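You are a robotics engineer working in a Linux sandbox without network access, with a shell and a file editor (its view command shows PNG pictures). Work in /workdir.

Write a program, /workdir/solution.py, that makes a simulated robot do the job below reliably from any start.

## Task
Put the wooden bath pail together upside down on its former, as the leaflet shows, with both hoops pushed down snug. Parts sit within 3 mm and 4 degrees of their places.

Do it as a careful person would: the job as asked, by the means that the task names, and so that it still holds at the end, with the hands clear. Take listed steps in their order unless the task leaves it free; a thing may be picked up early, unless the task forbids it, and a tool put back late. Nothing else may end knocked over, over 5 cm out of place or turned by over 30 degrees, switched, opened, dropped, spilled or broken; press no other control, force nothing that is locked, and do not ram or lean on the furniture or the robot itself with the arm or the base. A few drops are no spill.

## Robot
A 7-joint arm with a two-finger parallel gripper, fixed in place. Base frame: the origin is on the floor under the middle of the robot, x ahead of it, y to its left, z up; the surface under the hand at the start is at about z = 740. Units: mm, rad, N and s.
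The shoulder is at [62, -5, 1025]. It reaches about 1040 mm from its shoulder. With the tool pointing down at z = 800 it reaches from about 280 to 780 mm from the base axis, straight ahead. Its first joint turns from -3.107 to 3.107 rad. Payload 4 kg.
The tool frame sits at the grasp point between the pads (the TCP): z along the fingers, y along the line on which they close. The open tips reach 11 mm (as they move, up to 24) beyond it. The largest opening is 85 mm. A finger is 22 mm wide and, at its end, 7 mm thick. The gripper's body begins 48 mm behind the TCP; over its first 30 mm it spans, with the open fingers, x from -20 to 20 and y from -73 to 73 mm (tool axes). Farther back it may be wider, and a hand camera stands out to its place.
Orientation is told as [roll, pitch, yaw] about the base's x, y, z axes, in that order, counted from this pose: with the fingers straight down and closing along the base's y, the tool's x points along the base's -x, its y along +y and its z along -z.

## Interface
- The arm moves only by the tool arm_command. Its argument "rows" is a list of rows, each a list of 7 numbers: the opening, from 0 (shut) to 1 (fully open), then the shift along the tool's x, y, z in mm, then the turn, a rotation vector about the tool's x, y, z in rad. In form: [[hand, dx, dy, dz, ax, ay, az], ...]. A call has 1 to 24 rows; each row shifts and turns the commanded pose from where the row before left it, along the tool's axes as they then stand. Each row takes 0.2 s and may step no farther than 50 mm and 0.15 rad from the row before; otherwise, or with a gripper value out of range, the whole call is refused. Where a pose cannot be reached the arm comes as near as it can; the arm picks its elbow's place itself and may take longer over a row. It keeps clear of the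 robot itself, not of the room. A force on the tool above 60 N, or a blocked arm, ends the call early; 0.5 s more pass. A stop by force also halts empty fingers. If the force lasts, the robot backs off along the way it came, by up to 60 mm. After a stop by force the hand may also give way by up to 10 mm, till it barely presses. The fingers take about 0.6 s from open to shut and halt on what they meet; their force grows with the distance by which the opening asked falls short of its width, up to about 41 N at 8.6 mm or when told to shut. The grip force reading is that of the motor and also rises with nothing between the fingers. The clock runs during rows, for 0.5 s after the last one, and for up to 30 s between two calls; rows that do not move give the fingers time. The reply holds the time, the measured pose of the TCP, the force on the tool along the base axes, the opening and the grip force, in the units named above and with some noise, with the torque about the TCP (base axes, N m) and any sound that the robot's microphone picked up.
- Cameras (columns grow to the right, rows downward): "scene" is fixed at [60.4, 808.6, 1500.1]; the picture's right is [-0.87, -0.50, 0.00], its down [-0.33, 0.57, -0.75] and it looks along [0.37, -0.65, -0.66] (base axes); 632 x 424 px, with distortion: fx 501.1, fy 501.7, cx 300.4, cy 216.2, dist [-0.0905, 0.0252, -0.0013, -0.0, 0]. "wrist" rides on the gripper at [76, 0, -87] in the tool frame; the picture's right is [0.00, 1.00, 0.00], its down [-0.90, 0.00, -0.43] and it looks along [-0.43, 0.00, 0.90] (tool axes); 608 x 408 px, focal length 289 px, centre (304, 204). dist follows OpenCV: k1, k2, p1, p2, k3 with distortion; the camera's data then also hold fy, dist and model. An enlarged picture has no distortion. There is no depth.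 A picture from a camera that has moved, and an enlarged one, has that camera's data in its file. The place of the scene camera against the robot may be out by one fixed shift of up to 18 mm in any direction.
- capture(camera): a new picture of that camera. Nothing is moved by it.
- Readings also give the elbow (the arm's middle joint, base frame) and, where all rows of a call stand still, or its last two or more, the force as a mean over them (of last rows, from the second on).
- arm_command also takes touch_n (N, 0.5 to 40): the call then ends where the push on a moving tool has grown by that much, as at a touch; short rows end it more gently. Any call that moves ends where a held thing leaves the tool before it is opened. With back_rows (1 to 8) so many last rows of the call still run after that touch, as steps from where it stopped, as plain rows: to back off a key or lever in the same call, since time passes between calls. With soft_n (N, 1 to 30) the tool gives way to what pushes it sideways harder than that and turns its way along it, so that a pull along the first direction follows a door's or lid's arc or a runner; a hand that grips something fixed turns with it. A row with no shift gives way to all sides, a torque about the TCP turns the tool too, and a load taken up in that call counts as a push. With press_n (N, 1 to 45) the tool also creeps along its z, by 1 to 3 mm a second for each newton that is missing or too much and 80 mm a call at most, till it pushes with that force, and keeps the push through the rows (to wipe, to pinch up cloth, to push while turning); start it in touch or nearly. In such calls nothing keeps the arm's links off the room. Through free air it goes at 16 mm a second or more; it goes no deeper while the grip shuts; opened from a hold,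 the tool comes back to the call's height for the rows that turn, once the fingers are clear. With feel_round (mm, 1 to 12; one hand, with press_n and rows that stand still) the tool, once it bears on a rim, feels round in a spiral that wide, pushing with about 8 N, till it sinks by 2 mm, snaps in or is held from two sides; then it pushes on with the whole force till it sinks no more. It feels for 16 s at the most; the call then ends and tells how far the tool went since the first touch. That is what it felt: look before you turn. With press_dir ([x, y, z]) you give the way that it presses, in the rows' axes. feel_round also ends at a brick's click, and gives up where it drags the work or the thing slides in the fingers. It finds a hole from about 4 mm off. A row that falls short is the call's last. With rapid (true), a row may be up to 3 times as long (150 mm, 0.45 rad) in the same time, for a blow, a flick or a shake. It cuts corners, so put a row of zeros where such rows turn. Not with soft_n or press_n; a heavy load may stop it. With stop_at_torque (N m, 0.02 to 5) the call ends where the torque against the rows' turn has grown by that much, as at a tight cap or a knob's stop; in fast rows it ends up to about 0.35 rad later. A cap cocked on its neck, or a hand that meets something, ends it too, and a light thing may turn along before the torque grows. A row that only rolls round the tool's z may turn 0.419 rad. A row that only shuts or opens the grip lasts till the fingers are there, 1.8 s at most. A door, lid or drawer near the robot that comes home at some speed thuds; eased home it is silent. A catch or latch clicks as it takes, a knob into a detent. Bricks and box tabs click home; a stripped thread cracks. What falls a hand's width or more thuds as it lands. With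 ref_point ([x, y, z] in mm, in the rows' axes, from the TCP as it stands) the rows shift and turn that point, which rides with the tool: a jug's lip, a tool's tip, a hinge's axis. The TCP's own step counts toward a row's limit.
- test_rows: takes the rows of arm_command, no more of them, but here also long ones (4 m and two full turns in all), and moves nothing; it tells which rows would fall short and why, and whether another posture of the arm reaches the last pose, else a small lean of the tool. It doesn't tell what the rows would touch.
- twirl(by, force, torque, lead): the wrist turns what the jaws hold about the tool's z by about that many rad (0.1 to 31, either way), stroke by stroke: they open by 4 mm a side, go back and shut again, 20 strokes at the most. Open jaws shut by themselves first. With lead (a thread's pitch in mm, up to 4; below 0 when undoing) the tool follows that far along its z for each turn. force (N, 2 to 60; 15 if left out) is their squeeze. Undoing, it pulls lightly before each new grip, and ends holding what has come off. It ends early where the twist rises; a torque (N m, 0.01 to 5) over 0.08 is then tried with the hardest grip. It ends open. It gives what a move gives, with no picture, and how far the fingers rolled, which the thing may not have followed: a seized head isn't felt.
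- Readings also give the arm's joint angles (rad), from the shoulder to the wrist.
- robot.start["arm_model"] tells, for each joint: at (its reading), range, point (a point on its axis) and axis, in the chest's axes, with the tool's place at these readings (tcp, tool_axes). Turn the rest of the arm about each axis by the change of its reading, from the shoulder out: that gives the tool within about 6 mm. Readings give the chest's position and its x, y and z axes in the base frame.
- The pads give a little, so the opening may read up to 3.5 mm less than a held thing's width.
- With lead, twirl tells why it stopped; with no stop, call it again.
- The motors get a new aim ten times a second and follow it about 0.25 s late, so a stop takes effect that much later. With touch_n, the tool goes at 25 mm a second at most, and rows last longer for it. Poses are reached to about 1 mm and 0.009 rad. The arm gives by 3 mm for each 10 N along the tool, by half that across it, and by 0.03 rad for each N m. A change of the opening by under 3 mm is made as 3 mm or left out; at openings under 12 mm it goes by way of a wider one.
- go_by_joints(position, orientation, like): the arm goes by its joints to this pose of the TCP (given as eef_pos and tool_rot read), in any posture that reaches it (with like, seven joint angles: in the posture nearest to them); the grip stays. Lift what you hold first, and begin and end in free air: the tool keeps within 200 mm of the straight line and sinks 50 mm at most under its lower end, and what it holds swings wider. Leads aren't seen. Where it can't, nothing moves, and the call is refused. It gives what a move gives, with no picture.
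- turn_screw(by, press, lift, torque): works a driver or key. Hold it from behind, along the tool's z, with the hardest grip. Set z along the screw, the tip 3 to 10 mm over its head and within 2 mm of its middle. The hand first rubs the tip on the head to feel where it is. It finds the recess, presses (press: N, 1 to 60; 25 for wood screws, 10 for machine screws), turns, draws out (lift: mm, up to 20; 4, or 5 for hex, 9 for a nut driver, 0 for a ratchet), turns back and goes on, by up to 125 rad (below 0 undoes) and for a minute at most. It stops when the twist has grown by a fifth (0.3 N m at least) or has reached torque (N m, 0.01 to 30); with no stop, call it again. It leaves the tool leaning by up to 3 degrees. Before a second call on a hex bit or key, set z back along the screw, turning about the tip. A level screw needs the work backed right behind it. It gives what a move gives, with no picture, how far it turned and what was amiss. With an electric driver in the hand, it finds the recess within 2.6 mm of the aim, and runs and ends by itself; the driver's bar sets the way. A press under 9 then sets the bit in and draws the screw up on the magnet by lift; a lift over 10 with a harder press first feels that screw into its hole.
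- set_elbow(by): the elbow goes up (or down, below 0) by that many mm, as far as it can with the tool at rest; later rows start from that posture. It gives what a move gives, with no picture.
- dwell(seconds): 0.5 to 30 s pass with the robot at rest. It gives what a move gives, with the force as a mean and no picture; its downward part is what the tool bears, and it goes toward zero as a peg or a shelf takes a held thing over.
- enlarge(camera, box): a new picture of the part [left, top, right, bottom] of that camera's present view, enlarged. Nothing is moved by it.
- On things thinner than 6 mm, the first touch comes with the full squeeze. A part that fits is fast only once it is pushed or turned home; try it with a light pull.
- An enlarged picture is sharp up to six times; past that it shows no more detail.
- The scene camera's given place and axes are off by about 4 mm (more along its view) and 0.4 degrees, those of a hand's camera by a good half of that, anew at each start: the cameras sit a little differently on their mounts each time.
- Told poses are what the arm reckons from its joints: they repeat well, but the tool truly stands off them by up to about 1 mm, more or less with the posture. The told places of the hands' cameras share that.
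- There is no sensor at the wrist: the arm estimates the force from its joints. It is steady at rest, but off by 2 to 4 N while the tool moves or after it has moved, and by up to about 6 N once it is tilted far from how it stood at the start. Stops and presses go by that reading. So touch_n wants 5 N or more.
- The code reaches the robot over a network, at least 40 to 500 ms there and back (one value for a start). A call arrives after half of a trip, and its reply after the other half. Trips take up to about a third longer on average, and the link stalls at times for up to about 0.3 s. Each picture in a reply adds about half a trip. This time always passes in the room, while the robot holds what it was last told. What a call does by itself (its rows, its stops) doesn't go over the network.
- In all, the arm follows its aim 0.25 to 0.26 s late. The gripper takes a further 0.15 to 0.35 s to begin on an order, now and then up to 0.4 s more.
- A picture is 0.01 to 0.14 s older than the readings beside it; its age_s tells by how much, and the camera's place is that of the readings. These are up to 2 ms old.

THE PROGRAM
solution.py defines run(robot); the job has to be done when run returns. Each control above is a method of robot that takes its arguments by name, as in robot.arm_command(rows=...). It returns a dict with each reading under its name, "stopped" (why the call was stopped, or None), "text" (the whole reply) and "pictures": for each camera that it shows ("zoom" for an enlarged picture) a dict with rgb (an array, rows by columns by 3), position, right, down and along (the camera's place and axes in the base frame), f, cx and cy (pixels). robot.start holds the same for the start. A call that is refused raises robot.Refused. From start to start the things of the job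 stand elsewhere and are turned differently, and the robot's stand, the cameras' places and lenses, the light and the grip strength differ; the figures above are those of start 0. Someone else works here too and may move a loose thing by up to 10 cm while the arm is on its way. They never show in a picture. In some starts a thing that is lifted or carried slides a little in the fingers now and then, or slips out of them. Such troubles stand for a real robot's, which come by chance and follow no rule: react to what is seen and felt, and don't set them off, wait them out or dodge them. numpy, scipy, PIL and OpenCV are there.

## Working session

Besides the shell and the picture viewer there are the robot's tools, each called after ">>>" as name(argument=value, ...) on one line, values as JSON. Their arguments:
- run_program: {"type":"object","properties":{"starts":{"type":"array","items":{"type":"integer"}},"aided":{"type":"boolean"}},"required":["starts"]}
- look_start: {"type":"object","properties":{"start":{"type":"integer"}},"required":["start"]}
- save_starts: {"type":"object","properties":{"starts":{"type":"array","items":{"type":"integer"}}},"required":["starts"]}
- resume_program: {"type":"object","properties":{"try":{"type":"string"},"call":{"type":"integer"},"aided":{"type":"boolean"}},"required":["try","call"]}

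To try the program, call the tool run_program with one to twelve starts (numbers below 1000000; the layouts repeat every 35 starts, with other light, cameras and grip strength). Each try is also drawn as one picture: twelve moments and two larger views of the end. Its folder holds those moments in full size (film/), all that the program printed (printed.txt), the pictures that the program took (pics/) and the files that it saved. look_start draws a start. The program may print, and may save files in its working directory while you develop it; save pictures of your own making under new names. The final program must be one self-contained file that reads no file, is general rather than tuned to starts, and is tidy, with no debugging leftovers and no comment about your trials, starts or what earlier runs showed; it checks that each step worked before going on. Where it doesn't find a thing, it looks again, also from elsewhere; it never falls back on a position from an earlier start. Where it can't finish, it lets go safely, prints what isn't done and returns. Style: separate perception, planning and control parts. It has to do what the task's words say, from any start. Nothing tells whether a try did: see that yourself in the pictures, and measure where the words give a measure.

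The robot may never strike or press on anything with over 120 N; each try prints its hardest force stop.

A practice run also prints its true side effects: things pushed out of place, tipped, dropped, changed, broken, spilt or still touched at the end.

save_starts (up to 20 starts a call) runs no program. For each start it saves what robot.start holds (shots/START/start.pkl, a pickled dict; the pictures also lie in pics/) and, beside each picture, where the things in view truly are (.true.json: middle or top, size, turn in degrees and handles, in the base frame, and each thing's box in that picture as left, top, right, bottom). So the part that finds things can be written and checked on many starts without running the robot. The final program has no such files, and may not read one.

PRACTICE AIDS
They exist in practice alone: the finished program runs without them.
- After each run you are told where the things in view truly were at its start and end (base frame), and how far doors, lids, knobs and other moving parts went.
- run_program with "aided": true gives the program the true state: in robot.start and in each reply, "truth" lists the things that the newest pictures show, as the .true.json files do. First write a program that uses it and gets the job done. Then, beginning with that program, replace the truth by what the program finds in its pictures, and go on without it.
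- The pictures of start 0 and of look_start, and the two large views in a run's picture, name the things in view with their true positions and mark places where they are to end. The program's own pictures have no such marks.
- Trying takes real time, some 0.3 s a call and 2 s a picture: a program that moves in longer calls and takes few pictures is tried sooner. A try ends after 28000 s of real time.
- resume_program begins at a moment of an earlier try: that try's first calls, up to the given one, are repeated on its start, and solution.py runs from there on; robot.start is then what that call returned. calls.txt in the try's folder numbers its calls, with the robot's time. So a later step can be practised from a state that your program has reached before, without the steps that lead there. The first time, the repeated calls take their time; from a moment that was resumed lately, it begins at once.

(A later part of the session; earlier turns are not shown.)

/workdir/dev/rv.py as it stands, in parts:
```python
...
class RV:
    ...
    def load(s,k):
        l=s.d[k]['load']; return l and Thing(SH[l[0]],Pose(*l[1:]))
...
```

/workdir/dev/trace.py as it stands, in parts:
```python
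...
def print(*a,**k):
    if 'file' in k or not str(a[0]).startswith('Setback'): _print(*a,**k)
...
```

```bash
cd /workdir && grep -n "SETBACK\|STEP" runs/038_start1023/trace.txt | cut -c1-170 | tail -50; cat dev/trace.py
```

```text
165:463   SETBACK the stave slipped out of the fingers
236:688   SETBACK the stave slipped out of the fingers
288:987   SETBACK a stave is not found
345:1347   SETBACK a stave is not found
393:1655   SETBACK a stave is not found


# ---- development trace
import pickle as _pk, time as _tm, traceback as _tb
_LOG=open('trace.txt','w'); _J=[None]; _TR=[[]]; _VIEWS=[]
np.set_printoptions(suppress=True,precision=1,linewidth=200)
def _log(*a):
    j=_J[0]; print(f"{j.arm.reading['t']:.0f}" if j else '',*a,file=_LOG,flush=True)
def _d(t):
    if t is None: return 'None'
    s=f"{t.shape.name}{t.pose.p} t{np.degrees(angle_between(t.pose.z,Z)):.1f} s{t.support:.2f}"
    if t.shape is STAVE and _J[0].world.one(FORMER) and _J[0].world.radius(t)<95: s+=f' r{_J[0].world.radius(t):.1f}'
    if t.shape is STAVE: s+=f" y{np.degrees(bearing(t.pose.x)):.0f}"+(' up' if t.pose.x[2]>0.3 else ' hollow' if t.pose.x[2]<-0.3 else '')
    key={'stave':'pail stave','thin hoop':'thin','broad hoop':'broad','bottom':'bottom','former':'former'}.get(t.shape.name)
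    c=t.pose.apply([0,0,{'thin hoop':6,'broad hoop':10,'bottom':5,'former':31}.get(t.shape.name,0)])
    T=[x for x in _TR[0] if key and key in x['name']]
    if T:
        x=min(T,key=lambda x:np.linalg.norm(c-x['centre'])); s+=f" |e{c-x['centre']} t{x['tilt']} y{x['yaw']:.0f}"
    return s
class _Robot:
    def __init__(s,r): s._r=r; s.start=r.start; s.Refused=r.Refused; s.n=0
    def __getattr__(s,k):
        f=getattr(s._r,k)
        def g(**kw):
            r=f(**kw); s.n+=1
            if r.get('truth') and r.get('pictures'): _TR[0]=r['truth']
            if r.get('stopped'): _log('  STOP',s.n,k,r['stopped'][:70],r['eef_pos'],r['contact_force'],r['grip_width'])
            if k in('set_elbow','go_by_joints'): _log('  ',k,_J[0].arm.joints.round(2).tolist(),'->',r['joint angles'])
            return r
        return g
def _wrap(cls,name,after=None,before=None):
    f=getattr(cls,name) if cls else globals()[name]
    def g(*a,**k):
        if before: before(*a,**k)
        r=f(*a,**k)
        if after: after(r,*a,**k)
        return r
    if cls: setattr(cls,name,g)
    else: globals()[name]=g
for _c,_ns in ((Job,'lay_bottom take_round set_stave_down drag centre_bottom move_stave search_staves lay_hoop push_hoop recover look_ring_over put_back'),(Watch,'survey review locate gauge overview check_boards')):
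    for _n in _ns.split(): _wrap(_c,_n,before=lambda j,*a,_n=_n,**k:_log('==',_n,'call',j.hand.robot.n,'pic',len(_VIEWS),f'cpu{_tm.process_time():.0f}'))
_wrap(Watch,'survey',after=lambda r,j:[_log('  board',_d(t)) for t in j.world.things[:3]])
_wrap(Watch,'check_former',before=lambda j,v:_log('  former',(lambda f,s:f'd{(s.pose.p-f.pose.p)[:2]} s{s.support:.2f}')(j.world.one(FORMER),fit(j.world.one(FORMER),v,(1.5,1.5,*ON_TOP_ROUND[2:]),FAR[2:],j.world.but(j.world.one(FORMER))))))
_wrap(Hand,'ease_to',after=lambda r,h,g,*a:_log('  ease',r,h.arm.pose.p-g.p,'F',h.arm.force))
_wrap(World,'put',after=lambda r,*a,**k:_log('  put',_d(r)))
_wrap(None,'find_staves',after=lambda r,*a,**k:[_log('  found',_d(t)) for t in r])
_wrap(None,'find_in_hand',after=lambda r,h,v,o:_log('  inhand',_d(r),'d',v.tool.R.T@(r.pose.p-h.pose.p),np.degrees(v.tool.R.T@rotvec(r.pose.R@h.pose.R.T))))
_wrap(Watch,'confirm',after=lambda r,j,t:_log('  confirm',_d(t.at(r@t.pose)),'d',(r@t.pose).p-t.pose.p))
_wrap(Hand,'take',before=lambda h,t,g,*a:_log('  take',f'open{g.opening} w{g.width:.1f} cost{g.way.cost:.1f} z',(100*g.way.goal.z).round(),'at',g.held.inv().p),after=lambda r,h,*a:_log('  holding',h.load.width,h.arm.width))
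_wrap(Setback,'__init__',before=lambda s,m:_log('  SETBACK',m))
_print=print
def print(*a,**k):
    if 'file' in k or not str(a[0]).startswith('Setback'): _print(*a,**k)
_wrap(Hand,'picture',after=lambda v,h,p:_VIEWS.append(dict(rgb=cv2.imencode('.png',v.colour.astype(np.uint8))[1],told=(v.told.p,v.told.R),f=v.focal,c=v.centre,w=h.arm.width,truth=_TR[0],
    cam=(h.camera.told.p,h.camera.told.R,h.camera.error.p,h.camera.error.R),load=h.load and (h.load.thing.shape.name,h.load.thing.pose.p,h.load.thing.pose.R),
    world=[(t.shape.name,t.pose.p,t.pose.R) for t in h.world.things],q=h.arm.joints)))
def run(robot):
    j=Job(_Robot(robot)); _J[0]=j
    try: j.run()
    except Exception: _log(_tb.format_exc()); print(_tb.format_exc()[-600:])
    _pk.dump(_VIEWS,open('views.pkl','wb')); print('t',round(j.arm.reading['t']),'calls',j.hand.robot.n,'pics',len(_VIEWS),'cpu',round(_tm.process_time()))
```

```bash
cd /workdir && sed -n 255,292p src/f_plan.py; cat src/g_arm.py
```

```text
    front, stuck, weight, slides = world.front(), max(depth_in(stave, others), 0), burden(stave, world), []
    for slide in [length * way for length in (35, 60, 90) for way in heading(deg(np.arange(0, 360, 15)))]:
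        end = stave.at(stave.pose.shifted(slide))
        if clearance(STAVE.core, between([stave.pose, end.pose]), others) > 0.5 - stuck:
            room = min(thing.distance(sides + slide, 14).min() for thing in loose)
            off_board = min(board.distance(end.pose.p[None] * [1, 1, 0] + TABLE_Z * Z, 90)[0] for board in boards)
            at_former, at_edge = 170 - world.radius(end), front + 50 - end.pose.p[0]
            hemmed = np.maximum([(kin.beyond(end.pose.p) + 30) / 12, at_former / 6, at_edge / 3], 0).sum()
            repeats = sum(np.exp(-2 * angle_between(slide, other) ** 2) for other in tried)
            cost = weight + np.linalg.norm(slide) / 60 - room / 4 + off_board / 15 + hemmed + 8 * repeats
            slides.append((cost, slide))
    return [Way([tool.shifted(-60 * tool.z), tool.shifted(8 * Z), tool, tool.shifted(slide)], cost + lean / 24)
            for tool, lean in pressing_tools(stave, others) for cost, slide in sorted(slides, key=lambda s: s[0])[:12]]


# A hoop is taken by its wall, let go round the staves' ends and pushed down with a corner of the shut fingers.

def hoop_grips(hoop):
    wall, grips = hoop.shape.solids[0], []
    for angle, slant, swing, side in product(deg(np.arange(0, 360, 15)), (5, 0, -5), (0, 10, -10, 20, -20), (1, -1)):
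        out = heading(angle)
        tip = out * (wall.outer[0] + wall.inner[0]) / 2 + Z * (2.5 + 11 * abs(np.sin(deg(swing))))
        down = rot(out * deg(swing)) @ (out * SLOPE - Z)
        hold = Pose.from_axes(tip - down * tip_reach(3), side * out, down)
        tool = hoop.pose @ hold.turned(np.cross(Z, out) * deg(5 - slant), tip + 5 * Z)
        for opening, cost in ((22, 0), (14, 1.5)):
            way = Way([tool.shifted(-85 * tool.z), tool.shifted(-26 * tool.z), tool],
                      cost + (5 - slant) / 4 + abs(swing) / 8)
            grips.append(Grip(way, opening, 3.5, hold.inv(), 1.2))
    return grips


def hoop_ways(world, held):
    """Ways that bring the held hoop level round the staves' ends, with the fingertips just above them."""
    tips = held.local([(x, y, tip_reach(14)) for x in (-11, 11) for y in (-14, 14)])
    height = 100 + 1.3 - tips[:, 2].min()
    tools = [world.on_former(0, angle, height) @ held.inv() for angle in deg(np.arange(0, 360, 10))]
    return [Way([tool.shifted(45 * Z), tool.shifted(12 * Z), tool]) for tool in tools]


# =============================================================================================
# Control
# =============================================================================================

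ROW_TIME, ROWS_PER_CALL = 0.2, 24
FAST, CARRY, STEADY, SLOW = 240.0, 180.0, 110.0, 35.0     # mm/s


class Arm:
    """Moves the tool by poses in the base frame and keeps track of the commanded pose."""

    def __init__(self, robot):
        self.robot = robot
        self.reading = robot.start
        self.kin = Kinematics(robot.start)
        self.aim = self.pose
        self.opening = float(min(self.width, MAX_OPENING))

    @property
    def pose(self):
        turn = Rotation.from_euler("xyz", self.reading["tool_rot"]).as_matrix()
        return Pose(self.reading["eef_pos"], turn @ TOOL_DOWN)

    width = property(lambda self: self.reading["grip_width"])
    force = property(lambda self: np.array(self.reading["contact_force"]))
    joints = property(lambda self: np.array(self.reading["joint angles"]))

    def send(self, poses, **options):
        """Runs one row to each pose. Returns why the motion stopped early, or None."""
        for first in range(0, len(poses), ROWS_PER_CALL):
            rows, aim = [], self.aim
            for pose in poses[first:first + ROWS_PER_CALL]:
                step = aim.inv() @ pose
                rows.append([self.opening / MAX_OPENING, *map(float, step.p), *map(float, rotvec(step.R))])
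                aim = pose
            try:
                self.reading = self.robot.arm_command(rows=rows, **options)
            except self.robot.Refused as refusal:
                return f"refused: {refusal}"
            stopped = self.reading["stopped"]
            distance, angle = aim.gap(self.pose)
            if not stopped and (distance > 12 or angle > 0.08):
                stopped = "fell short"
            self.aim = self.pose if stopped else aim
            if stopped:
                return stopped
        return None

    def move(self, *legs, **options):
        """Runs legs one after another; each is a speed followed by the poses to go through."""
        rows, start = [], self.aim
        for speed, *targets in legs:
            poses = [start, *targets]
            gaps = np.array([a.gap(b) for a, b in zip(poses, targets)])
            lengths = np.max(gaps / [ROW_TIME * speed, min(0.14, speed / 800)], 1) + 1e-6
            marks = np.r_[0, np.cumsum(lengths)]
            for mark in np.linspace(0, marks[-1], int(np.ceil(marks[-1])) + 1)[1:]:
                k = min(np.searchsorted(marks, mark), len(targets)) - 1
                rows.append(poses[k].towards(poses[k + 1], (mark - marks[k]) / lengths[k]))
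            start = poses[-1]
        return self.send(rows, **options)

    def settle(self):
        """At rest in free air: draws the aim towards the measured pose, as the rows' small errors add up."""
        self.aim = self.aim.towards(self.pose, 0.6)

    def grip(self, opening, wait=4):
        """Sets the jaws' opening and gives them time."""
        self.opening = float(np.clip(opening, 0, MAX_OPENING))
        if self.send([self.aim] * wait):
            self.send([self.aim] * wait)

    def raise_elbow(self):
        """Brings the elbow back on top when it has wandered to one side."""
        if abs(self.joints[2]) > 0.7:
            with suppress(self.robot.Refused):
                self.reading = self.robot.set_elbow(by=150)
                self.aim = self.pose

    def untwist(self):
        """Goes by the joints to the usual posture, if the shoulder is turned away from the tool."""
        for reach in (370, 450, 320):
            if abs(wrap(self.joints[0] - bearing(self.aim.p))) > 1.3:
                target = Pose(reach * unit(self.aim.p * [1, 1, 0]) + (TABLE_Z + 380) * Z, TOOL_DOWN)
                self.go_by_joints(target, self.kin.follow([[target]])[0][0, 0])

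    def go_by_joints(self, target, joints):
        orientation = Rotation.from_matrix(target.R @ TOOL_DOWN.T).as_euler("xyz")
        try:
            self.reading = self.robot.go_by_joints(
                position=target.p.tolist(), orientation=orientation.tolist(), like=joints.tolist())
        except self.robot.Refused:
            return "refused"
        self.aim = self.pose if self.reading["stopped"] else target
        return self.reading["stopped"]


class Setback(Exception):
    """A step did not go as it should."""


@dataclass
class Load:
    """A held thing: its pose in the tool's frame, the grip that took it and from where, and what the jaws read."""
    thing: Thing
    grip: Grip
    origin: Pose
    width: float
    setbacks: int = 0


class Hand:
    """Travels clear of things, takes hold and lets go, and takes pictures with the wrist camera."""

    def __init__(self, robot, world):
        self.robot, self.world, self.arm = robot, world, Arm(robot)
        self.planner = Planner(self.arm.kin, world, lambda: self.arm.joints)
        self.camera = Camera(robot.start["pictures"]["wrist"], self.arm.pose)
        self.load = None
        self.goal = self.arm.pose       # of the way that was last taken

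    @property
    def body(self):
        """Points all over the hand and its load, in the tool's frame."""
        if self.load is None:
            return hand_points(round(self.arm.opening))
        thing = self.load.thing
        return np.vstack([hand_points(round(self.load.width)), thing.pose.apply(thing.shape.skin)])

    @property
    def held(self):
        """The load where it is now."""
        return self.load.thing.at(self.arm.pose @ self.load.thing.pose)

    def raised(self, tool):
        return self.arm.kin.raised(tool, self.body, CRUISE)

    def check(self, stopped):
        """Raises a setback if the load is gone or the motion stopped early."""
        load = self.load
        if load and (self.arm.width < max(load.width - 2.5, 0.4 * load.width) or "left the tool" in (stopped or "")):
            self.load = None
            raise Setback(f"the {load.thing.shape.name} slipped out of the fingers")
        if stopped:
            raise Setback(stopped)

    def move(self, *legs, **options):
        self.check(self.arm.move(*legs, **options))

    def ease_to(self, goal, touch=13):
        """Goes slowly to the goal or to a touch. The force reading can jump as the arm sets off, so only
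        a second stop counts."""
        for _ in range(2):
            stopped = self.arm.move((SLOW, goal), (SLOW, goal), touch_n=touch)
            self.check(stopped if stopped and "force" not in stopped else None)
            if not stopped or self.arm.pose.gap(goal)[0] < 1:
                break

    def travel(self, way):
        """Goes over the things to the way's first pose, and comes to rest there. A load is kept low."""
        arm, body, first = self.arm, self.body, way.poses[0]
        self.goal = way.goal
        if arm.aim.apply(body)[:, 2].min() > CRUISE - 10:
            arm.raise_elbow()
        high, joints = self.planner.transit(arm.aim, way, body)
        low = self.load and self.planner.carrying(arm.aim, way, body, self.load.thing)
        up, *swing, over = low or high
        speed = CARRY if self.load else FAST
        stopped = arm.move((speed, up), (speed, *swing), (speed, over), (speed, first), (speed, first))
        if stopped == "fell short" and (low or arm.pose.apply(body)[:, 2].min() > CRUISE - 10):
            stopped = (arm.move((speed, self.raised(arm.aim).shifted(60 * Z)))
                       or arm.go_by_joints(high[-1].shifted(60 * Z), joints)
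                       or arm.move((speed, first), (speed, first)))
        self.check(stopped)
        arm.settle()

    def descend(self, way, early=3.5):
        """Goes from the way's first pose to its goal, at last by feel. It may land so much early."""
        free = way.poses[1:way.felt]
        self.move((STEADY, *free), (STEADY, free[-1]))
        self.arm.settle()
        for pose in way.poses[way.felt:]:
            self.ease_to(pose)
            off = self.arm.pose.p - pose.p
            if np.hypot(*off[:2]) > 3 or abs(off[2]) > early:
                raise Setback("something is in the way")

    def picture(self, points):
        """A view from where the hand is, enlarged to the points."""
        box = self.camera.box_around(points, self.arm.pose)
        if box[2] - box[0] < 0.9 * self.camera.size[0]:
            picture = self.robot.enlarge(camera="wrist", box=box)["pictures"]["zoom"]
        else:
            picture = self.robot.capture(camera="wrist")["pictures"]["wrist"]
        return View(picture, self.camera, self.arm.width)

    def look(self, target, radius, distance, count, steep=deg(28), leans=(0, 0.5, 1, 1.45)):
        """Views of the surroundings of the target from several sides. A load is not tilted for them."""
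        target, views = np.array(target, float), []
        ring = np.vstack([target + radius * heading(deg(np.arange(0, 360, 30))) + up * Z for up in (-35, 35)])
        if not self.load:
            self.arm.opening = MAX_OPENING
        for away in distance + np.array([0, 45, 90, 180]):
            if self.load:
                tools = [self.raised(self.camera.aimed(rot(Z * yaw) @ self.arm.aim.R, target, away))
                         for yaw in deg(np.arange(-40, 41, 20))]
            else:
                tools = viewpoints(self.camera, target, away, steep * np.array(leans))
            for way in self.planner.looks(tools, self.camera, self.body, count - len(views), steep):
                self.travel(way)
                views.append(self.picture(ring))
                views[-1].load = [self.held] if self.load else []
            if len(views) == count:
                break
        if not views:
            raise Setback("there is no place to look from")
        return views

    def take(self, thing, grip, shift):
        """Goes in from the way's first pose, corrected by shift, and grips and lifts the thing."""
        first, before, goal = [shift @ pose for pose in grip.way.poses]
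        self.descend(Way([first, before, goal.shifted(-grip.sink * Z)]))
        held = grip.held.shifted(-goal.local(self.arm.pose.p) * [1, 0, 1])
        for opening in grip.closing:
            self.arm.grip(opening)
        if not max(grip.width - 3.5, 1.2) < self.arm.width < grip.width + 2.5:
            self.release(grip.opening, before)
            raise Setback(f"the jaws missed the {thing.shape.name}")
        self.world.forget(thing)
        self.load = Load(thing.at(held), grip, shift @ thing.pose, self.arm.width)
        self.lift(goal)

    def lift(self, tool):
        """Lifts the load off from this pose. A stave or hoop is taken in from the table's edge."""
        clear, load = tool.shifted(14 * Z), self.load.thing
        if load.shape is BOTTOM:
            return self.move((SLOW, clear))
        way = self.planner.lifting(tool, load.pose, self.body)
        inside, low = way.poses if way else (clear, clear)
        self.move((SLOW, clear), (STEADY, low), (STEADY, low), (STEADY, inside))

    def release(self, opening, *back):
        """Opens the jaws, backs off through the poses and rises."""
        self.load = None
        self.arm.grip(opening)
        self.move((2 * SLOW, *back), (STEADY, self.raised(back[-1])))

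    def put_back(self):
        """Lowers the load to where it was taken, as far as it goes, and lets go of it."""
        load = self.load
        goal = load.origin.shifted(Z) @ load.thing.pose.inv()
        way = lowering_way(goal)
        way.joints = load.grip.way.joints
        self.travel(way)
        self.ease_to(goal)
        self.world.put(self.held)
        first, before = [self.arm.aim @ load.grip.way.goal.inv() @ pose for pose in load.grip.way.poses[:2]]
        self.release(load.grip.opening, before, first)
```

```bash
cd /workdir && dev/tr.sh 038_start1023 660 990 130; cat src/d_find.py
```

```text
671 put rack[560.4 420.8 746] t0.0 s0.43
671 put [497.9 459.4 796.2] t1.9 s0.85 y3
671 == move_stave call 353 pic 101
675 confirm [497.9 459.2 796.2] t2.0 s0.85 y4 d [0 -0.2 -0]
675 take open30 w9.3 cost0.1 z [12 1 -99] at [-4.3 0 64.4]
678 ease None [0.3 -0.1 0.2] F [-0.2 -0.3 -1.1]
683 holding 9.2 9.2
683 == set_stave_down call 359 pic 102
683 STOP 360 arm_command stopped in row 23: the held thing left the tool; the commanded pose is [672.8, 21.4, 897.0] [0.3, -0.5, -
688 SETBACK the stave slipped out of the fingers
688 == recover call 360 pic 102
689 == check_boards call 361 pic 102
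689 == overview call 361 pic 102
706 put hoop board[553.5 -165.2 746] t0.0 s0.53
706 put rack[560.4 420.8 746] t0.0 s0.43
706 == review call 370 pic 106
719 put [608.8 72 807.5] t0.4 s0.65 r79.4 y-20
719 put [609.5 121.7 807.3] t0.8 s0.64 r79.1 y18
719 put [578.9 33.5 807.7] t0.1 s0.69 r79.0 y-55
719 == search_staves call 376 pic 109
719 == overview call 376 pic 109
738 found [390.6 -312 793.6] t87.9 s0.56 y-5
738 == review call 384 pic 113
755 == review call 390 pic 116
783 put [582.4 160.6 807.4] t0.3 s0.82 r78.9 y52
783 put [534.4 177.1 807.7] t0.3 s0.84 r78.7 y90
783 put [488.8 163 807.8] t0.4 s0.84 r78.8 y125
783 put [532.7 19.3 807.9] t0.2 s0.81 r79.1 y-91
783 put [458.8 123.1 807.7] t0.2 s0.83 r79.1 y162
783 put [459 75.1 807.4] t0.6 s0.77 r78.5 y-163
783 put [609.7 73 806.9] t0.1 s0.76 r79.9 y-19
783 put [609.8 121.4 807.1] t0.6 s0.75 r79.3 y18
783 put [579 33.4 807.6] t0.1 s0.78 r79.2 y-56
783 == review call 399 pic 120
808 put rack[560.4 420.8 746] t0.0 s0.43
808 == review call 407 pic 124
834 put rack[560.4 420.8 746] t0.0 s0.43
834 == review call 415 pic 128
853 put rack[560.4 420.8 746] t0.0 s0.43
853 == review call 423 pic 132
884 put rack[560.4 420.8 746] t0.0 s0.43
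884 put [488.8 163.2 807.6] t0.3 s0.68 r78.9 y124
884 == review call 432 pic 136
919 put [582.2 160.7 807.7] t0.1 s0.75 r78.8 y52
919 put [533.1 19.7 808] t0.4 s0.77 r78.7 y-90
919 put [608.9 72.4 807.1] t0.3 s0.63 r79.3 y-20
919 put [609.5 121.8 807.2] t0.6 s0.58 r79.2 y19
919 put [578.9 34.1 807.7] t0.1 s0.70 r78.5 y-55
919 == review call 441 pic 140
940 put [535.5 177 807.9] t0.6 s0.81 r78.6 y88
940 put [459.1 124.9 807.7] t0.2 s0.74 r79.4 y161
940 put [458.9 75.1 807.5] t0.6 s0.72 r78.6 y-163
940 put [488.6 163.2 807.8] t0.3 s0.78 r79.0 y124
940 put [532.3 19.4 807.8] t0.1 s0.80 r79.0 y-91
940 put [578.7 33.5 807.4] t0.2 s0.88 r78.8 y-55
940 == review call 449 pic 144
964 == review call 457 pic 148
987 SETBACK a stave is not found
987 == recover call 466 pic 152


# =============================================================================================
# Perception: finding things
# =============================================================================================

# The support from which a fit is believed.
SURE_STAVE, LIKELY_STAVE, SURE_ROUND, SURE_FORMER, SURE_BOARD = 0.53, 0.36, 0.45, 0.3, 0.2
SURE_HELD = {STAVE: 0.45, BOTTOM: 0.45, THIN_HOOP: 0.3, BROAD_HOOP: 0.3}


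class Search:
    """Slides outlines of things over a part of the table, where views show a material outside known things."""

    def __init__(self, views, material, middle, half, step, known=()):
        self.step, self.levels = step, {}
        self.ticks = [m + step * np.arange(-int(h / step), int(h / step) + 1)
                      for m, h in zip(middle, np.broadcast_to(half, 2))]
        self.images = [(view, view.material(material, known)) for view in views]

    def level(self, z, margin):
        """The material's likeness at this height, as the mean of the views."""
        z = 3 * round(z / 3)
        if (z, margin) not in self.levels:
            x, y = (t[0] + self.step * np.arange(-margin, len(t) + margin) for t in self.ticks)
            grid = np.stack(np.meshgrid(x, y, [z], indexing="ij"), -1)[:, :, 0]
            total = sum(view.read(image, view.project(grid)) for view, image in self.images)
            self.levels[z, margin] = total[..., 0] / (total[..., 1] + 0.25)
        return self.levels[z, margin]

    def run(self, shape, poses, count, apart, inset=3.5, outset=3.5):
        """Guesses of where the shape stands in one of the poses, shifted level; the likeliest first."""
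        margin = int((np.linalg.norm(np.abs(shape.bounds).max(0)) + outset) / self.step) + 1
        size = [len(t) for t in self.ticks]
        best, which = np.full(size, -1.0, np.float32), np.zeros(size, int)
        for index, pose in enumerate(poses):
            upward = shape.edges[:, 2:] @ pose.R[2] > 0.45
            outline = np.flatnonzero(upward.sum(1) == 1)
            outline = outline[::len(outline) // (30 if len(poses) > 200 else 120) + 1]
            outward = np.where(upward[outline, :1], shape.edges[outline, 3], shape.edges[outline, 2])
            score = np.zeros(size, np.float32)
            for offset, tally in ((-inset, np.add), (outset, np.subtract)):
                for x, y, z in pose.apply(shape.edges[outline, 0] + offset * outward):
                    i, j = margin + round(x / self.step), margin + round(y / self.step)
                    tally(score, self.level(z, margin)[i:i + size[0], j:j + size[1]], out=score)
            score /= len(outline)
            which[score > best] = index
            np.maximum(best, score, out=best)
        guesses = []
        while len(guesses) < count and best.max() > 0.05:
            i, j = np.unravel_index(best.argmax(), size)
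            x, y = self.ticks[0][i], self.ticks[1][j]
            guesses.append(Thing(shape, poses[which[i, j]].shifted([x, y, 0]), float(best[i, j])))
            best[np.hypot(self.ticks[0][:, None] - x, self.ticks[1] - y) < apart] = -1
        return guesses


def resting(shape, R, z):
    """The pose over the origin in which the shape, turned by R, rests at height z."""
    return Pose(Z * (z - (shape.skin @ R[2]).min()), R)


def overlap(one, other):
    """How deep the one thing would stick in the other."""
    return -other.distance(one.pose.apply(np.vstack([one.shape.skin, one.shape.core])), 1.0).min()


def depth_in(thing, others):
    """How deep the thing would stick in the table or in one of the others."""
    return max([TABLE_Z - thing.pose.apply(thing.shape.skin)[:, 2].min()] + [overlap(thing, other) for other in others])


def fits_in(thing, others):
    """Whether there is room for the thing. An upright stave may have nudged its neighbours aside."""
    return depth_in(thing, others) < (3.6 if thing.shape is STAVE and thing.pose.z[2] > 0.99 else 2.9)


def find_former(views, middle, half):
    guesses = Search(views, "dark", middle, half, 3).run(FORMER, [resting(FORMER, np.eye(3), TABLE_Z)], 4, 30, 6, 6)
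    return best_of([fit(guess, views, ON_TOP_ROUND) for guess in guesses] + [Thing(FORMER, Pose())])


def find_board(shape, views, middle, half, others):
    """The rack or the hoop board. It is tried every way round, and so once more on the best fit's outline."""
    poses = [resting(shape, rot(Z * yaw), TABLE_Z) for yaw in deg(np.arange(0, 180, 2.5))]
    search = Search(views, "dark", middle, half, 5, others)
    guesses, found = search.run(Shape("board", shape.solids[:1], step=14), poses, 4, 20, 7, 7), Thing(shape, Pose())
    for reaches in (FAR, FAR[2:]):
        found = best_of([found] + [fit(Thing(shape, guess.pose.turned(Z * quarter)), views, ON_TOP, reaches, others)
                                   for guess in guesses for quarter in deg([0, 90, 180, 270])])
        guesses = [found]
    return found


def hue_of(boards, views):
    """The middling hue of the boards' wood."""
    points = np.vstack([board.pose.apply(board.shape.solids[0].skin(14)) for board in boards])[None]
    layers = [view.read(np.dstack([view.hue, view.material("dark")]), view.project(points))[0] for view in views]
    hue, dark, _ = np.vstack(layers).T
    return np.median(hue[dark >= 0.9 * dark.max()])


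def fit_round(guess, views, others):
    """The bottom or a hoop, fitted from a rough guess. A hoop counts only if the other one fits worse."""
    thing = fit(fit(guess, views, ON_TOP_ROUND, FAR, others), views, FREE_ROUND, FAR[2:], others)
    thing = polish(thing, views, FREE_ROUND, others, 10)
    if guess.shape not in HOOP_SEATS:
        return thing
    rival = next(shape for shape in HOOP_SEATS if shape is not guess.shape)
    around = [other for other in others if other.shape is not rival]
    instead = fit(Thing(rival, thing.pose), views, (30, 30, 1, 0.02, 0.02, 1e-5), FAR, around)
    formers = [other for other in others if other.shape is FORMER]
    if instead.support > thing.support + 0.05 or not fits_in(thing, formers):
        thing.support = 0.0
    return thing


def find_round(shape, views, middle, half, others):
    """The bottom or a hoop: lying level on something, or else cocked on the former or leaning on the table."""
    hoop = shape in HOOP_SEATS
    search = Search(views, "copper" if hoop else "pale", middle, half, 2 if hoop else 3)
    floor, axes = TABLE_Z + BOARD / 2, heading(deg(np.arange(0, 360, 20)))
    top = TABLE_Z + FORMER_FOOT + (100 if hoop else FORMER_TOP)
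    rest = TABLE_Z + (FORMER_FOOT + HOOP_SEATS[shape] if hoop else BOARD + PEDESTAL_HEIGHT)
    level = [Pose(Z * z) for z in (floor, rest, top)]
    aslant = ([Pose(Z * (top - 84 * np.sin(tilt)), rot(axis * tilt)) for tilt in deg([8, 15, 23]) for axis in axes]
              + [resting(shape, rot(axis * tilt), floor) for tilt in deg([8, 18, 30, 42, 54, 64, 73]) for axis in axes])
    found = Thing(shape, Pose())
    for poses, apart in ((level, 30), (level, 8), (aslant, 8), (aslant, 30)):
        for guess in search.run(shape, poses, 4, apart, *((1.2, 9) if hoop else (5, 5))):
            found = best_of([found, fit_round(guess, views, others)])
        if found.support > SURE_ROUND:
            break
    return found


def find_on_pail(shape, views, former):
    """A hoop round the staves, from the line where copper gives way to wood in views from the side."""
    around, z = heading(deg(np.arange(0, 360, 10))), np.arange(-20, 160, 0.25)
    wall = former.pose.p + around[:, None] * (PAIL_RADIUS - SLOPE * z)[:, None] + z[:, None] * Z
    copper, weight = np.zeros((2, *wall.shape[:2]))
    for view in views:
        facing = np.clip(np.sum(unit(view.pose.p - wall) * around[:, None], -1) - 0.25, 0, 1)
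        facing *= view.read(view.open_part(()), view.project(wall))
        copper += facing * view.read(view.likeness("copper"), view.project(wall))
        weight += facing
    edge = -15 * gaussian_filter1d(copper, 6, 1, order=1)
    height = shape.bounds[1][2]
    tops = HOOP_SEATS[shape] + height + np.arange(-12, 38, 0.25)
    tilts = np.array(list(product(np.arange(-0.24, 0.241, 0.008), repeat=2)))
    lines = tops[:, None, None] - PAIL_RADIUS * tilts @ around[:, :2].T
    scores = edge[np.arange(len(around)), np.searchsorted(z, lines)].sum(2)
    top, tilt = np.unravel_index(scores.argmax(), scores.shape)
    pose = Pose.from_axes(former.pose.p + (tops[top] - height) * Z, Y, (*tilts[tilt], 1))
    return Thing(shape, pose, scores.max() / (weight[:, np.searchsorted(z, tops[top])].sum() + 0.5))


def stave_flips(stave):
    """The stave as it is, turned end for end, turned over, and both; each with the same upper outline."""
    turns = (0 * X, np.pi * OUT_OF_STAVE, np.pi * ALONG_STAVE, np.pi * Y)
    flips = [stave.pose @ Pose().turned(turn, [0.2, 0, 0]) for turn in turns]
    return [stave.at(pose) for pose in flips]


def paleness(points, views, others):
    """The share of the points at which the views show pale wood, as far as the others do not hide them."""
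    tally = np.full(2, len(points) / 15)
    for view in views:
        hidden = np.any([other.hides(points, view.pose.p) for other in others], 0)
        tally += (view.read(view.pale_wood, view.project(points)[None])[0] * ~hidden[..., None]).sum(0)
    return tally[0] / tally[1]


def judged(stave, views, others):
    """The fitted stave, with less support where the views show no pale wood or it would stick in something.
    One that stands on a board counts for more if its upper end is pale, as its faces may be in the shade."""
    pose = stave.pose
    weight = min(paleness(pose.apply(STAVE.core[::5]), views, others) / 0.55, 1)
    if abs(pose.z[2]) > 0.98 and abs(pose.p[2] - TABLE_Z - BOARD - 50) < 3:
        end = STAVE_WALL.place(np.array([(0.5, around, pose.z[2] > 0) for around in np.linspace(0.1, 0.9, 9)]))
        weight = max(weight, np.interp(paleness(pose.apply(end), views, others), (0.4, 0.75), (0, 1.15)))
    return Thing(STAVE, pose, stave.support * weight - 0.1 * max(depth_in(stave, others) - 1.2, 0))


def settle_stave(stave, views, others):
    """The best fit about the stave. It may be flipped, and one that is not upright may lie slid or rolled, too."""
    jolts = [(0, 0)] if stave.pose.z[2] > 0.95 else [(0, 0), (12, 0), (-12, 0), (0, 0.16), (0, -0.16)]
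    best = Thing(STAVE, stave.pose)
    for _ in range(3):
        fits = [fit(flip.at(flip.pose @ Pose(along * Z, rot(roll * Z))), views, FREE, FAR[1:], others)
                for flip in stave_flips(best) for along, roll in jolts]
        seen = max(fits, key=lambda seen: judged(seen, views, others).support)
        before, best = best, best_of([best] + [judged(one, views, others)
                                               for one in (seen, polish(seen, views, FREE, others, 3))])
        if best.support < before.support + 0.04 or best.support > 0.8:
            break
    return best


def stave_poses(leans, lifts, rolls=(0,), turn=360):
    """Poses of a stave over the origin, turned every way, at these lifts over a board."""
    return [resting(STAVE, rot(Z * deg(yaw)) @ rot(Y * deg(lean)) @ rot(Z * deg(roll)), TABLE_Z + BOARD + lift)
            for lean, lift, roll, yaw in product(leans, lifts, rolls, range(0, turn, 6))]


def guess_staves(views, material, middle, half, count, others):
    """Rough poses of staves that are not among the others: standing, leaning, lying flat or on a long edge."""
    search = Search(views, material, middle, half, 2.5, [thing for thing in others if thing.shape in (STAVE, BOTTOM)])
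    more = min(count, 4) + 2
    upright = (search.run(STAVE, stave_poses([0], [0, 12]), count + 2, 20)
               + search.run(STAVE, stave_poses([-30, -20, -10, 15, 25, 35], [0]), more, 20))
    lying = (search.run(STAVE, stave_poses([95], [-6, 0, 6, 12, 21, 30], turn=180), more, 14)
             + search.run(STAVE, stave_poses([48, 60, 72, 84], [0, 8]), more, 14)
             + search.run(STAVE, stave_poses([90], [0], [-90, -60, -35, 35, 60], 180), more, 14))
    return upright + [flip for guess in lying for flip in stave_flips(guess)]


def guess_on_former(views, world):
    """Rough poses of staves that stand in the groove, or lie on top of the former, pale on pale."""
    top = FORMER_FOOT + FORMER_TOP + 10 - BOARD
    search = Search(views, "edge", world.one(FORMER).pose.p[:2], 75, 2)
    lying = search.run(STAVE, stave_poses([85, 95], [top, top + 6, top + 10], turn=180), 8, 8, 0, 5)
    angles = world.phase + deg(np.arange(0, 360, 6))
    groove = [Thing(STAVE, world.on_former(STAVE_RADIUS, angle, 50)) for angle in angles]
    return ([guess for guess in groove if fits_in(guess, world.all(STAVE))]
            + [flip for guess in lying for flip in stave_flips(guess)])


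def sift_staves(guesses, views, count, others, sure):
    """Up to count staves that the views bear out, fitted from the guesses."""
    fits, found, failures = [fit(guess, views, FREE, FAR, others) for guess in guesses], [], 0
    while len(found) < count and failures < 3:
        around = (*found, *others)
        fits = [stave for stave in fits if stave.support > 0.25 and depth_in(stave, around) < 6]
        if not fits:
            break
        first = max(fits, key=lambda stave: judged(stave, views, around).support)
        fits.remove(first)
        stave = settle_stave(first, views, around)
        if stave.support > sure and fits_in(stave, around):
            found.append(stave)
            fits = [fit(other, views, FREE, NEAR, (stave, *around)) if 15 < other.pose.gap(stave.pose)[0] < 110
                    else other for other in fits]
        else:
            failures += 1
    return found


def find_staves(views, middle, half, count, others, guesses=(), sure=SURE_STAVE):
    """Up to count staves; each one that is found makes the search for the rest easier."""
    found = sift_staves(guesses, views, count, others, sure)
    for material in ("lit", "pale"):
        while len(found) < count:
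            around, missing = (*found, *others), count - len(found)
            guesses = guess_staves(views, material, middle, half, missing, around)
            more = sift_staves(guesses, views, missing, around, sure)
            if not more:
                break
            found += more
    return found


def fit_shaken(stave, views, others):
    """The best fit of an upright stave that may have slid along its groove or rail, or come to lean a little."""
    slides = [Pose().turned(Z * turn, -STAVE_RADIUS * X) for turn in deg([3, -3, 6, -6, 10, -10])]
    leans = [Pose().turned(Y * turn, -50 * Z) for turn in deg([3, -3, 6, -6])]
    return best_of(judged(fit(stave.at(stave.pose @ move), views, FREE, FAR[2:], others), views, others)
                   for move in slides + leans)


def find_again(stave, views, others):
    """The stave as new views show it, or None. It is believed to have moved only if that fits clearly better."""
    firm = judged(fit(stave, views, (1, 1, 0.5, 0.01, 0.01, 0.02), NEAR, others), views, others)
    free = judged(polish(fit(stave, views, FREE, FAR[2:], others), views, FREE, others, 2), views, others)
    upright = stave.pose.z[2] > 0.99
    if not upright or free.support < 0.7:
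        free = best_of([free, fit_shaken(stave, views, others) if upright else settle_stave(free, views, others)])
    if free.support > max(firm.support + 0.06, SURE_STAVE) and fits_in(free, others):
        return free
    return firm if firm.support > (LIKELY_STAVE if upright else SURE_STAVE) else None


def find_board_again(board, views, others, far=False):
    """The board as new views show it, close to where it was or far off; it is believed to have moved only if
    that fits clearly better."""
    firm = fit(board, views, (0.5, 0.5, *ON_TOP[2:5], 0.003), NEAR, others)
    if far:
        free = find_board(board.shape, views, board.pose.p[:2], 140, others)
        return free if free.support > max(firm.support + 0.06, SURE_BOARD) else board
    if firm.support > 0.45:
        return board
    free = best_of([fit(board.at(board.pose @ Pose((x, y, 0))), views, ON_TOP, FAR, others)
                    for x, y in product((-20, 0, 20), range(-24, 25, 8))])
    return free if free.support > max(firm.support + 0.1, 0.4) else board


def find_in_hand(held, view, others):
    """The held thing as the view shows it; it may have slid or turned between the pads, and a stave
    that is held by its edges may have rolled."""
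    guess = Thing(HELD_STAVE if held.shape is STAVE else held.shape, held.pose)
    axes, pads = view.tool.R, view.tool.apply(17 * Z)
    firm = [fit(guess.at(held.pose.shifted(view.tool.z * out)),
                [view], (0.4, 0.3, 0.4 + out, 0.007, 0.007, 0.007), NEAR, others, axes) for out in (0, 2, 4)]
    by_edges = view.opening > 30
    widest = 100 if held.shape is BOTTOM else 32 if by_edges else 16
    rolled = [held.pose.turned(held.pose.z * roll) for roll in deg([0, 7, -7, 14, -14] if by_edges else [0])]
    turned = [fit(guess.at(pose.turned(view.tool.y * turn, pads).shifted(view.tool.z * out)),
                  [view], (4, 0.6, 4, 0.03, 0.06, 0.02), FAR[2:], others, axes)
              for pose, turn, out in product(rolled, deg(np.arange(-widest, widest + 1, 4)), (0, 4))]

    def merit(seen):
        slide, turn = np.linalg.norm(seen.pose.apply(held.pose.local(pads)) - pads), seen.pose.gap(held.pose)[1]
        return (seen.support - 0.5 * min(turn, 0.25) - 0.12 * turn / deg(widest) - 0.012 * slide
                - 0.05 * (seen in turned))

    seen = max(firm + turned, key=merit)
    return Thing(held.shape, seen.pose, seen.support)


class World:
    """Where everything is believed to be."""

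    def __init__(self):
        self.things = []
        self.phase = -np.pi / 2     # the bearing of the first stave's place from the former's middle

    def all(self, *shapes):
        return [thing for thing in self.things if thing.shape in shapes]

    def one(self, shape):
        return next(iter(self.all(shape)), None)

    def but(self, *things):
        return [thing for thing in self.things if thing not in things]

    def put(self, thing, instead=None):
        """Notes the thing, in place of what was known of it."""
        self.things = self.but(instead if thing.shape is STAVE else self.one(thing.shape)) + [thing]
        return thing

    def forget(self, *things):
        self.things = self.but(*things)

    def obstacles(self, *but):
        return self.but(*but) + self.bounds()

    def bounds(self):
        """What hems in the room for the job."""
        return [COLUMN] + [Thing(BACKGROUND, former.pose) for former in self.all(FORMER)]

    def front(self):
        """The x at which the boards begin; the table's edge is just short of it."""
        return min(board.pose.apply(board.shape.skin)[:, 0].min() for board in self.all(RACK, TRAY))

    def off_centre(self, thing):
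        return (thing.pose.p - self.one(FORMER).pose.p) * [1, 1, 0]

    def radius(self, thing):
        return np.linalg.norm(self.off_centre(thing))

    def height(self, thing):
        return thing.pose.p[2] - self.one(FORMER).pose.p[2]

    def on_former(self, radius, angle, height):
        return Pose(self.one(FORMER).pose.p + radius * heading(angle) + height * Z, rot(Z * angle))

    def shift_former(self, shift):
        """Notes that the former, with all that is on it, stands elsewhere."""
        for thing in [thing for thing in self.things if self.radius(thing) < 90]:
            thing.pose = thing.pose.shifted(shift)

    def hooped(self):
        """Whether there is a hoop on the pail, in any way."""
        return any(self.radius(hoop) < 60 and self.height(hoop) > 0 for hoop in self.all(*HOOP_SEATS))

    def round_staves(self, hoop):
        """Whether the hoop's lower edge has gone past the staves' ends all round."""
        return self.radius(hoop) < 8 and self.height(hoop) + PAIL_RADIUS * angle_between(hoop.pose.z, Z) < 95

    def in_groove(self):
        """The staves that stand properly in the groove, with their bearings counted in places from the first."""
        places = {}
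        for stave in self.all(STAVE):
            angle = bearing(self.off_centre(stave))
            off = self.on_former(STAVE_RADIUS, angle, 50).inv() @ stave.pose
            if abs(off.p[0]) < 3 and abs(off.p[2]) < 1.8 and off.z[2] > np.cos(deg(3)) and off.x[0] > np.cos(deg(6)):
                places[stave] = (angle - self.phase) / PITCH
        return places

    def align(self):
        """Turns the places to where the staves in the groove stand."""
        places = np.array(list(self.in_groove().values()))
        self.phase += np.angle(np.exp(2j * np.pi * places).sum()) / STAVES

    def seated(self):
        """The staves that stand at their places, by the numbers of those."""
        return {round(place) % STAVES: stave for stave, place in self.in_groove().items()
                if abs(place - round(place)) < 0.1}

    def loose(self):
        seated = self.seated().values()
        return [stave for stave in self.all(STAVE) if stave not in seated]

    def next_place(self):
        """The place of the next stave; in a gap it lies midway between the neighbours."""
        seated = self.seated()
        number = min(set(range(STAVES)) - set(seated))
        beside = [seated.get((number + side) % STAVES) for side in (-1, 1)]
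        if all(beside):
            return self.on_former(STAVE_RADIUS, bearing(sum(unit(self.off_centre(stave)) for stave in beside)), 50)
        return self.on_former(STAVE_RADIUS, self.phase + number * PITCH, 50)
```

```bash
cd /workdir && ls shots | wc -l && ls shots/0 shots/0/pics && python3 - <<'E'
import json,glob,numpy as np
for s in range(35):
    T={}
    for f in glob.glob(f'shots/{s}/**/*.true.json',recursive=True):
        d=json.load(open(f))
        for t in (d if isinstance(d,list) else d.get('things',[])):
            T[t['name']]=t
    if s==0: print([ (k,v) for k,v in T.items() if 'leaf' in k], list(T))
    f=T.get('pail former'); l=T.get('bath pail leaflet')
    if f and l: print(s,f['centre'],np.round(np.array(l['centre'])-f['centre']),l.get('yaw'),l.get('size'),[k for k in T if not any(w in k for w in ('pail','hoop','stave'))])
E
```

```text
38
shots/0:
pics
start.pkl

shots/0/pics:
000_scene.json
000_scene.png
000_scene.true.json
000_wrist.json
000_wrist.png
000_wrist.true.json
[] ['pail former', 'pail bottom', 'pail stave', 'thin copper hoop', 'broad copper hoop', 'stave rack']
```

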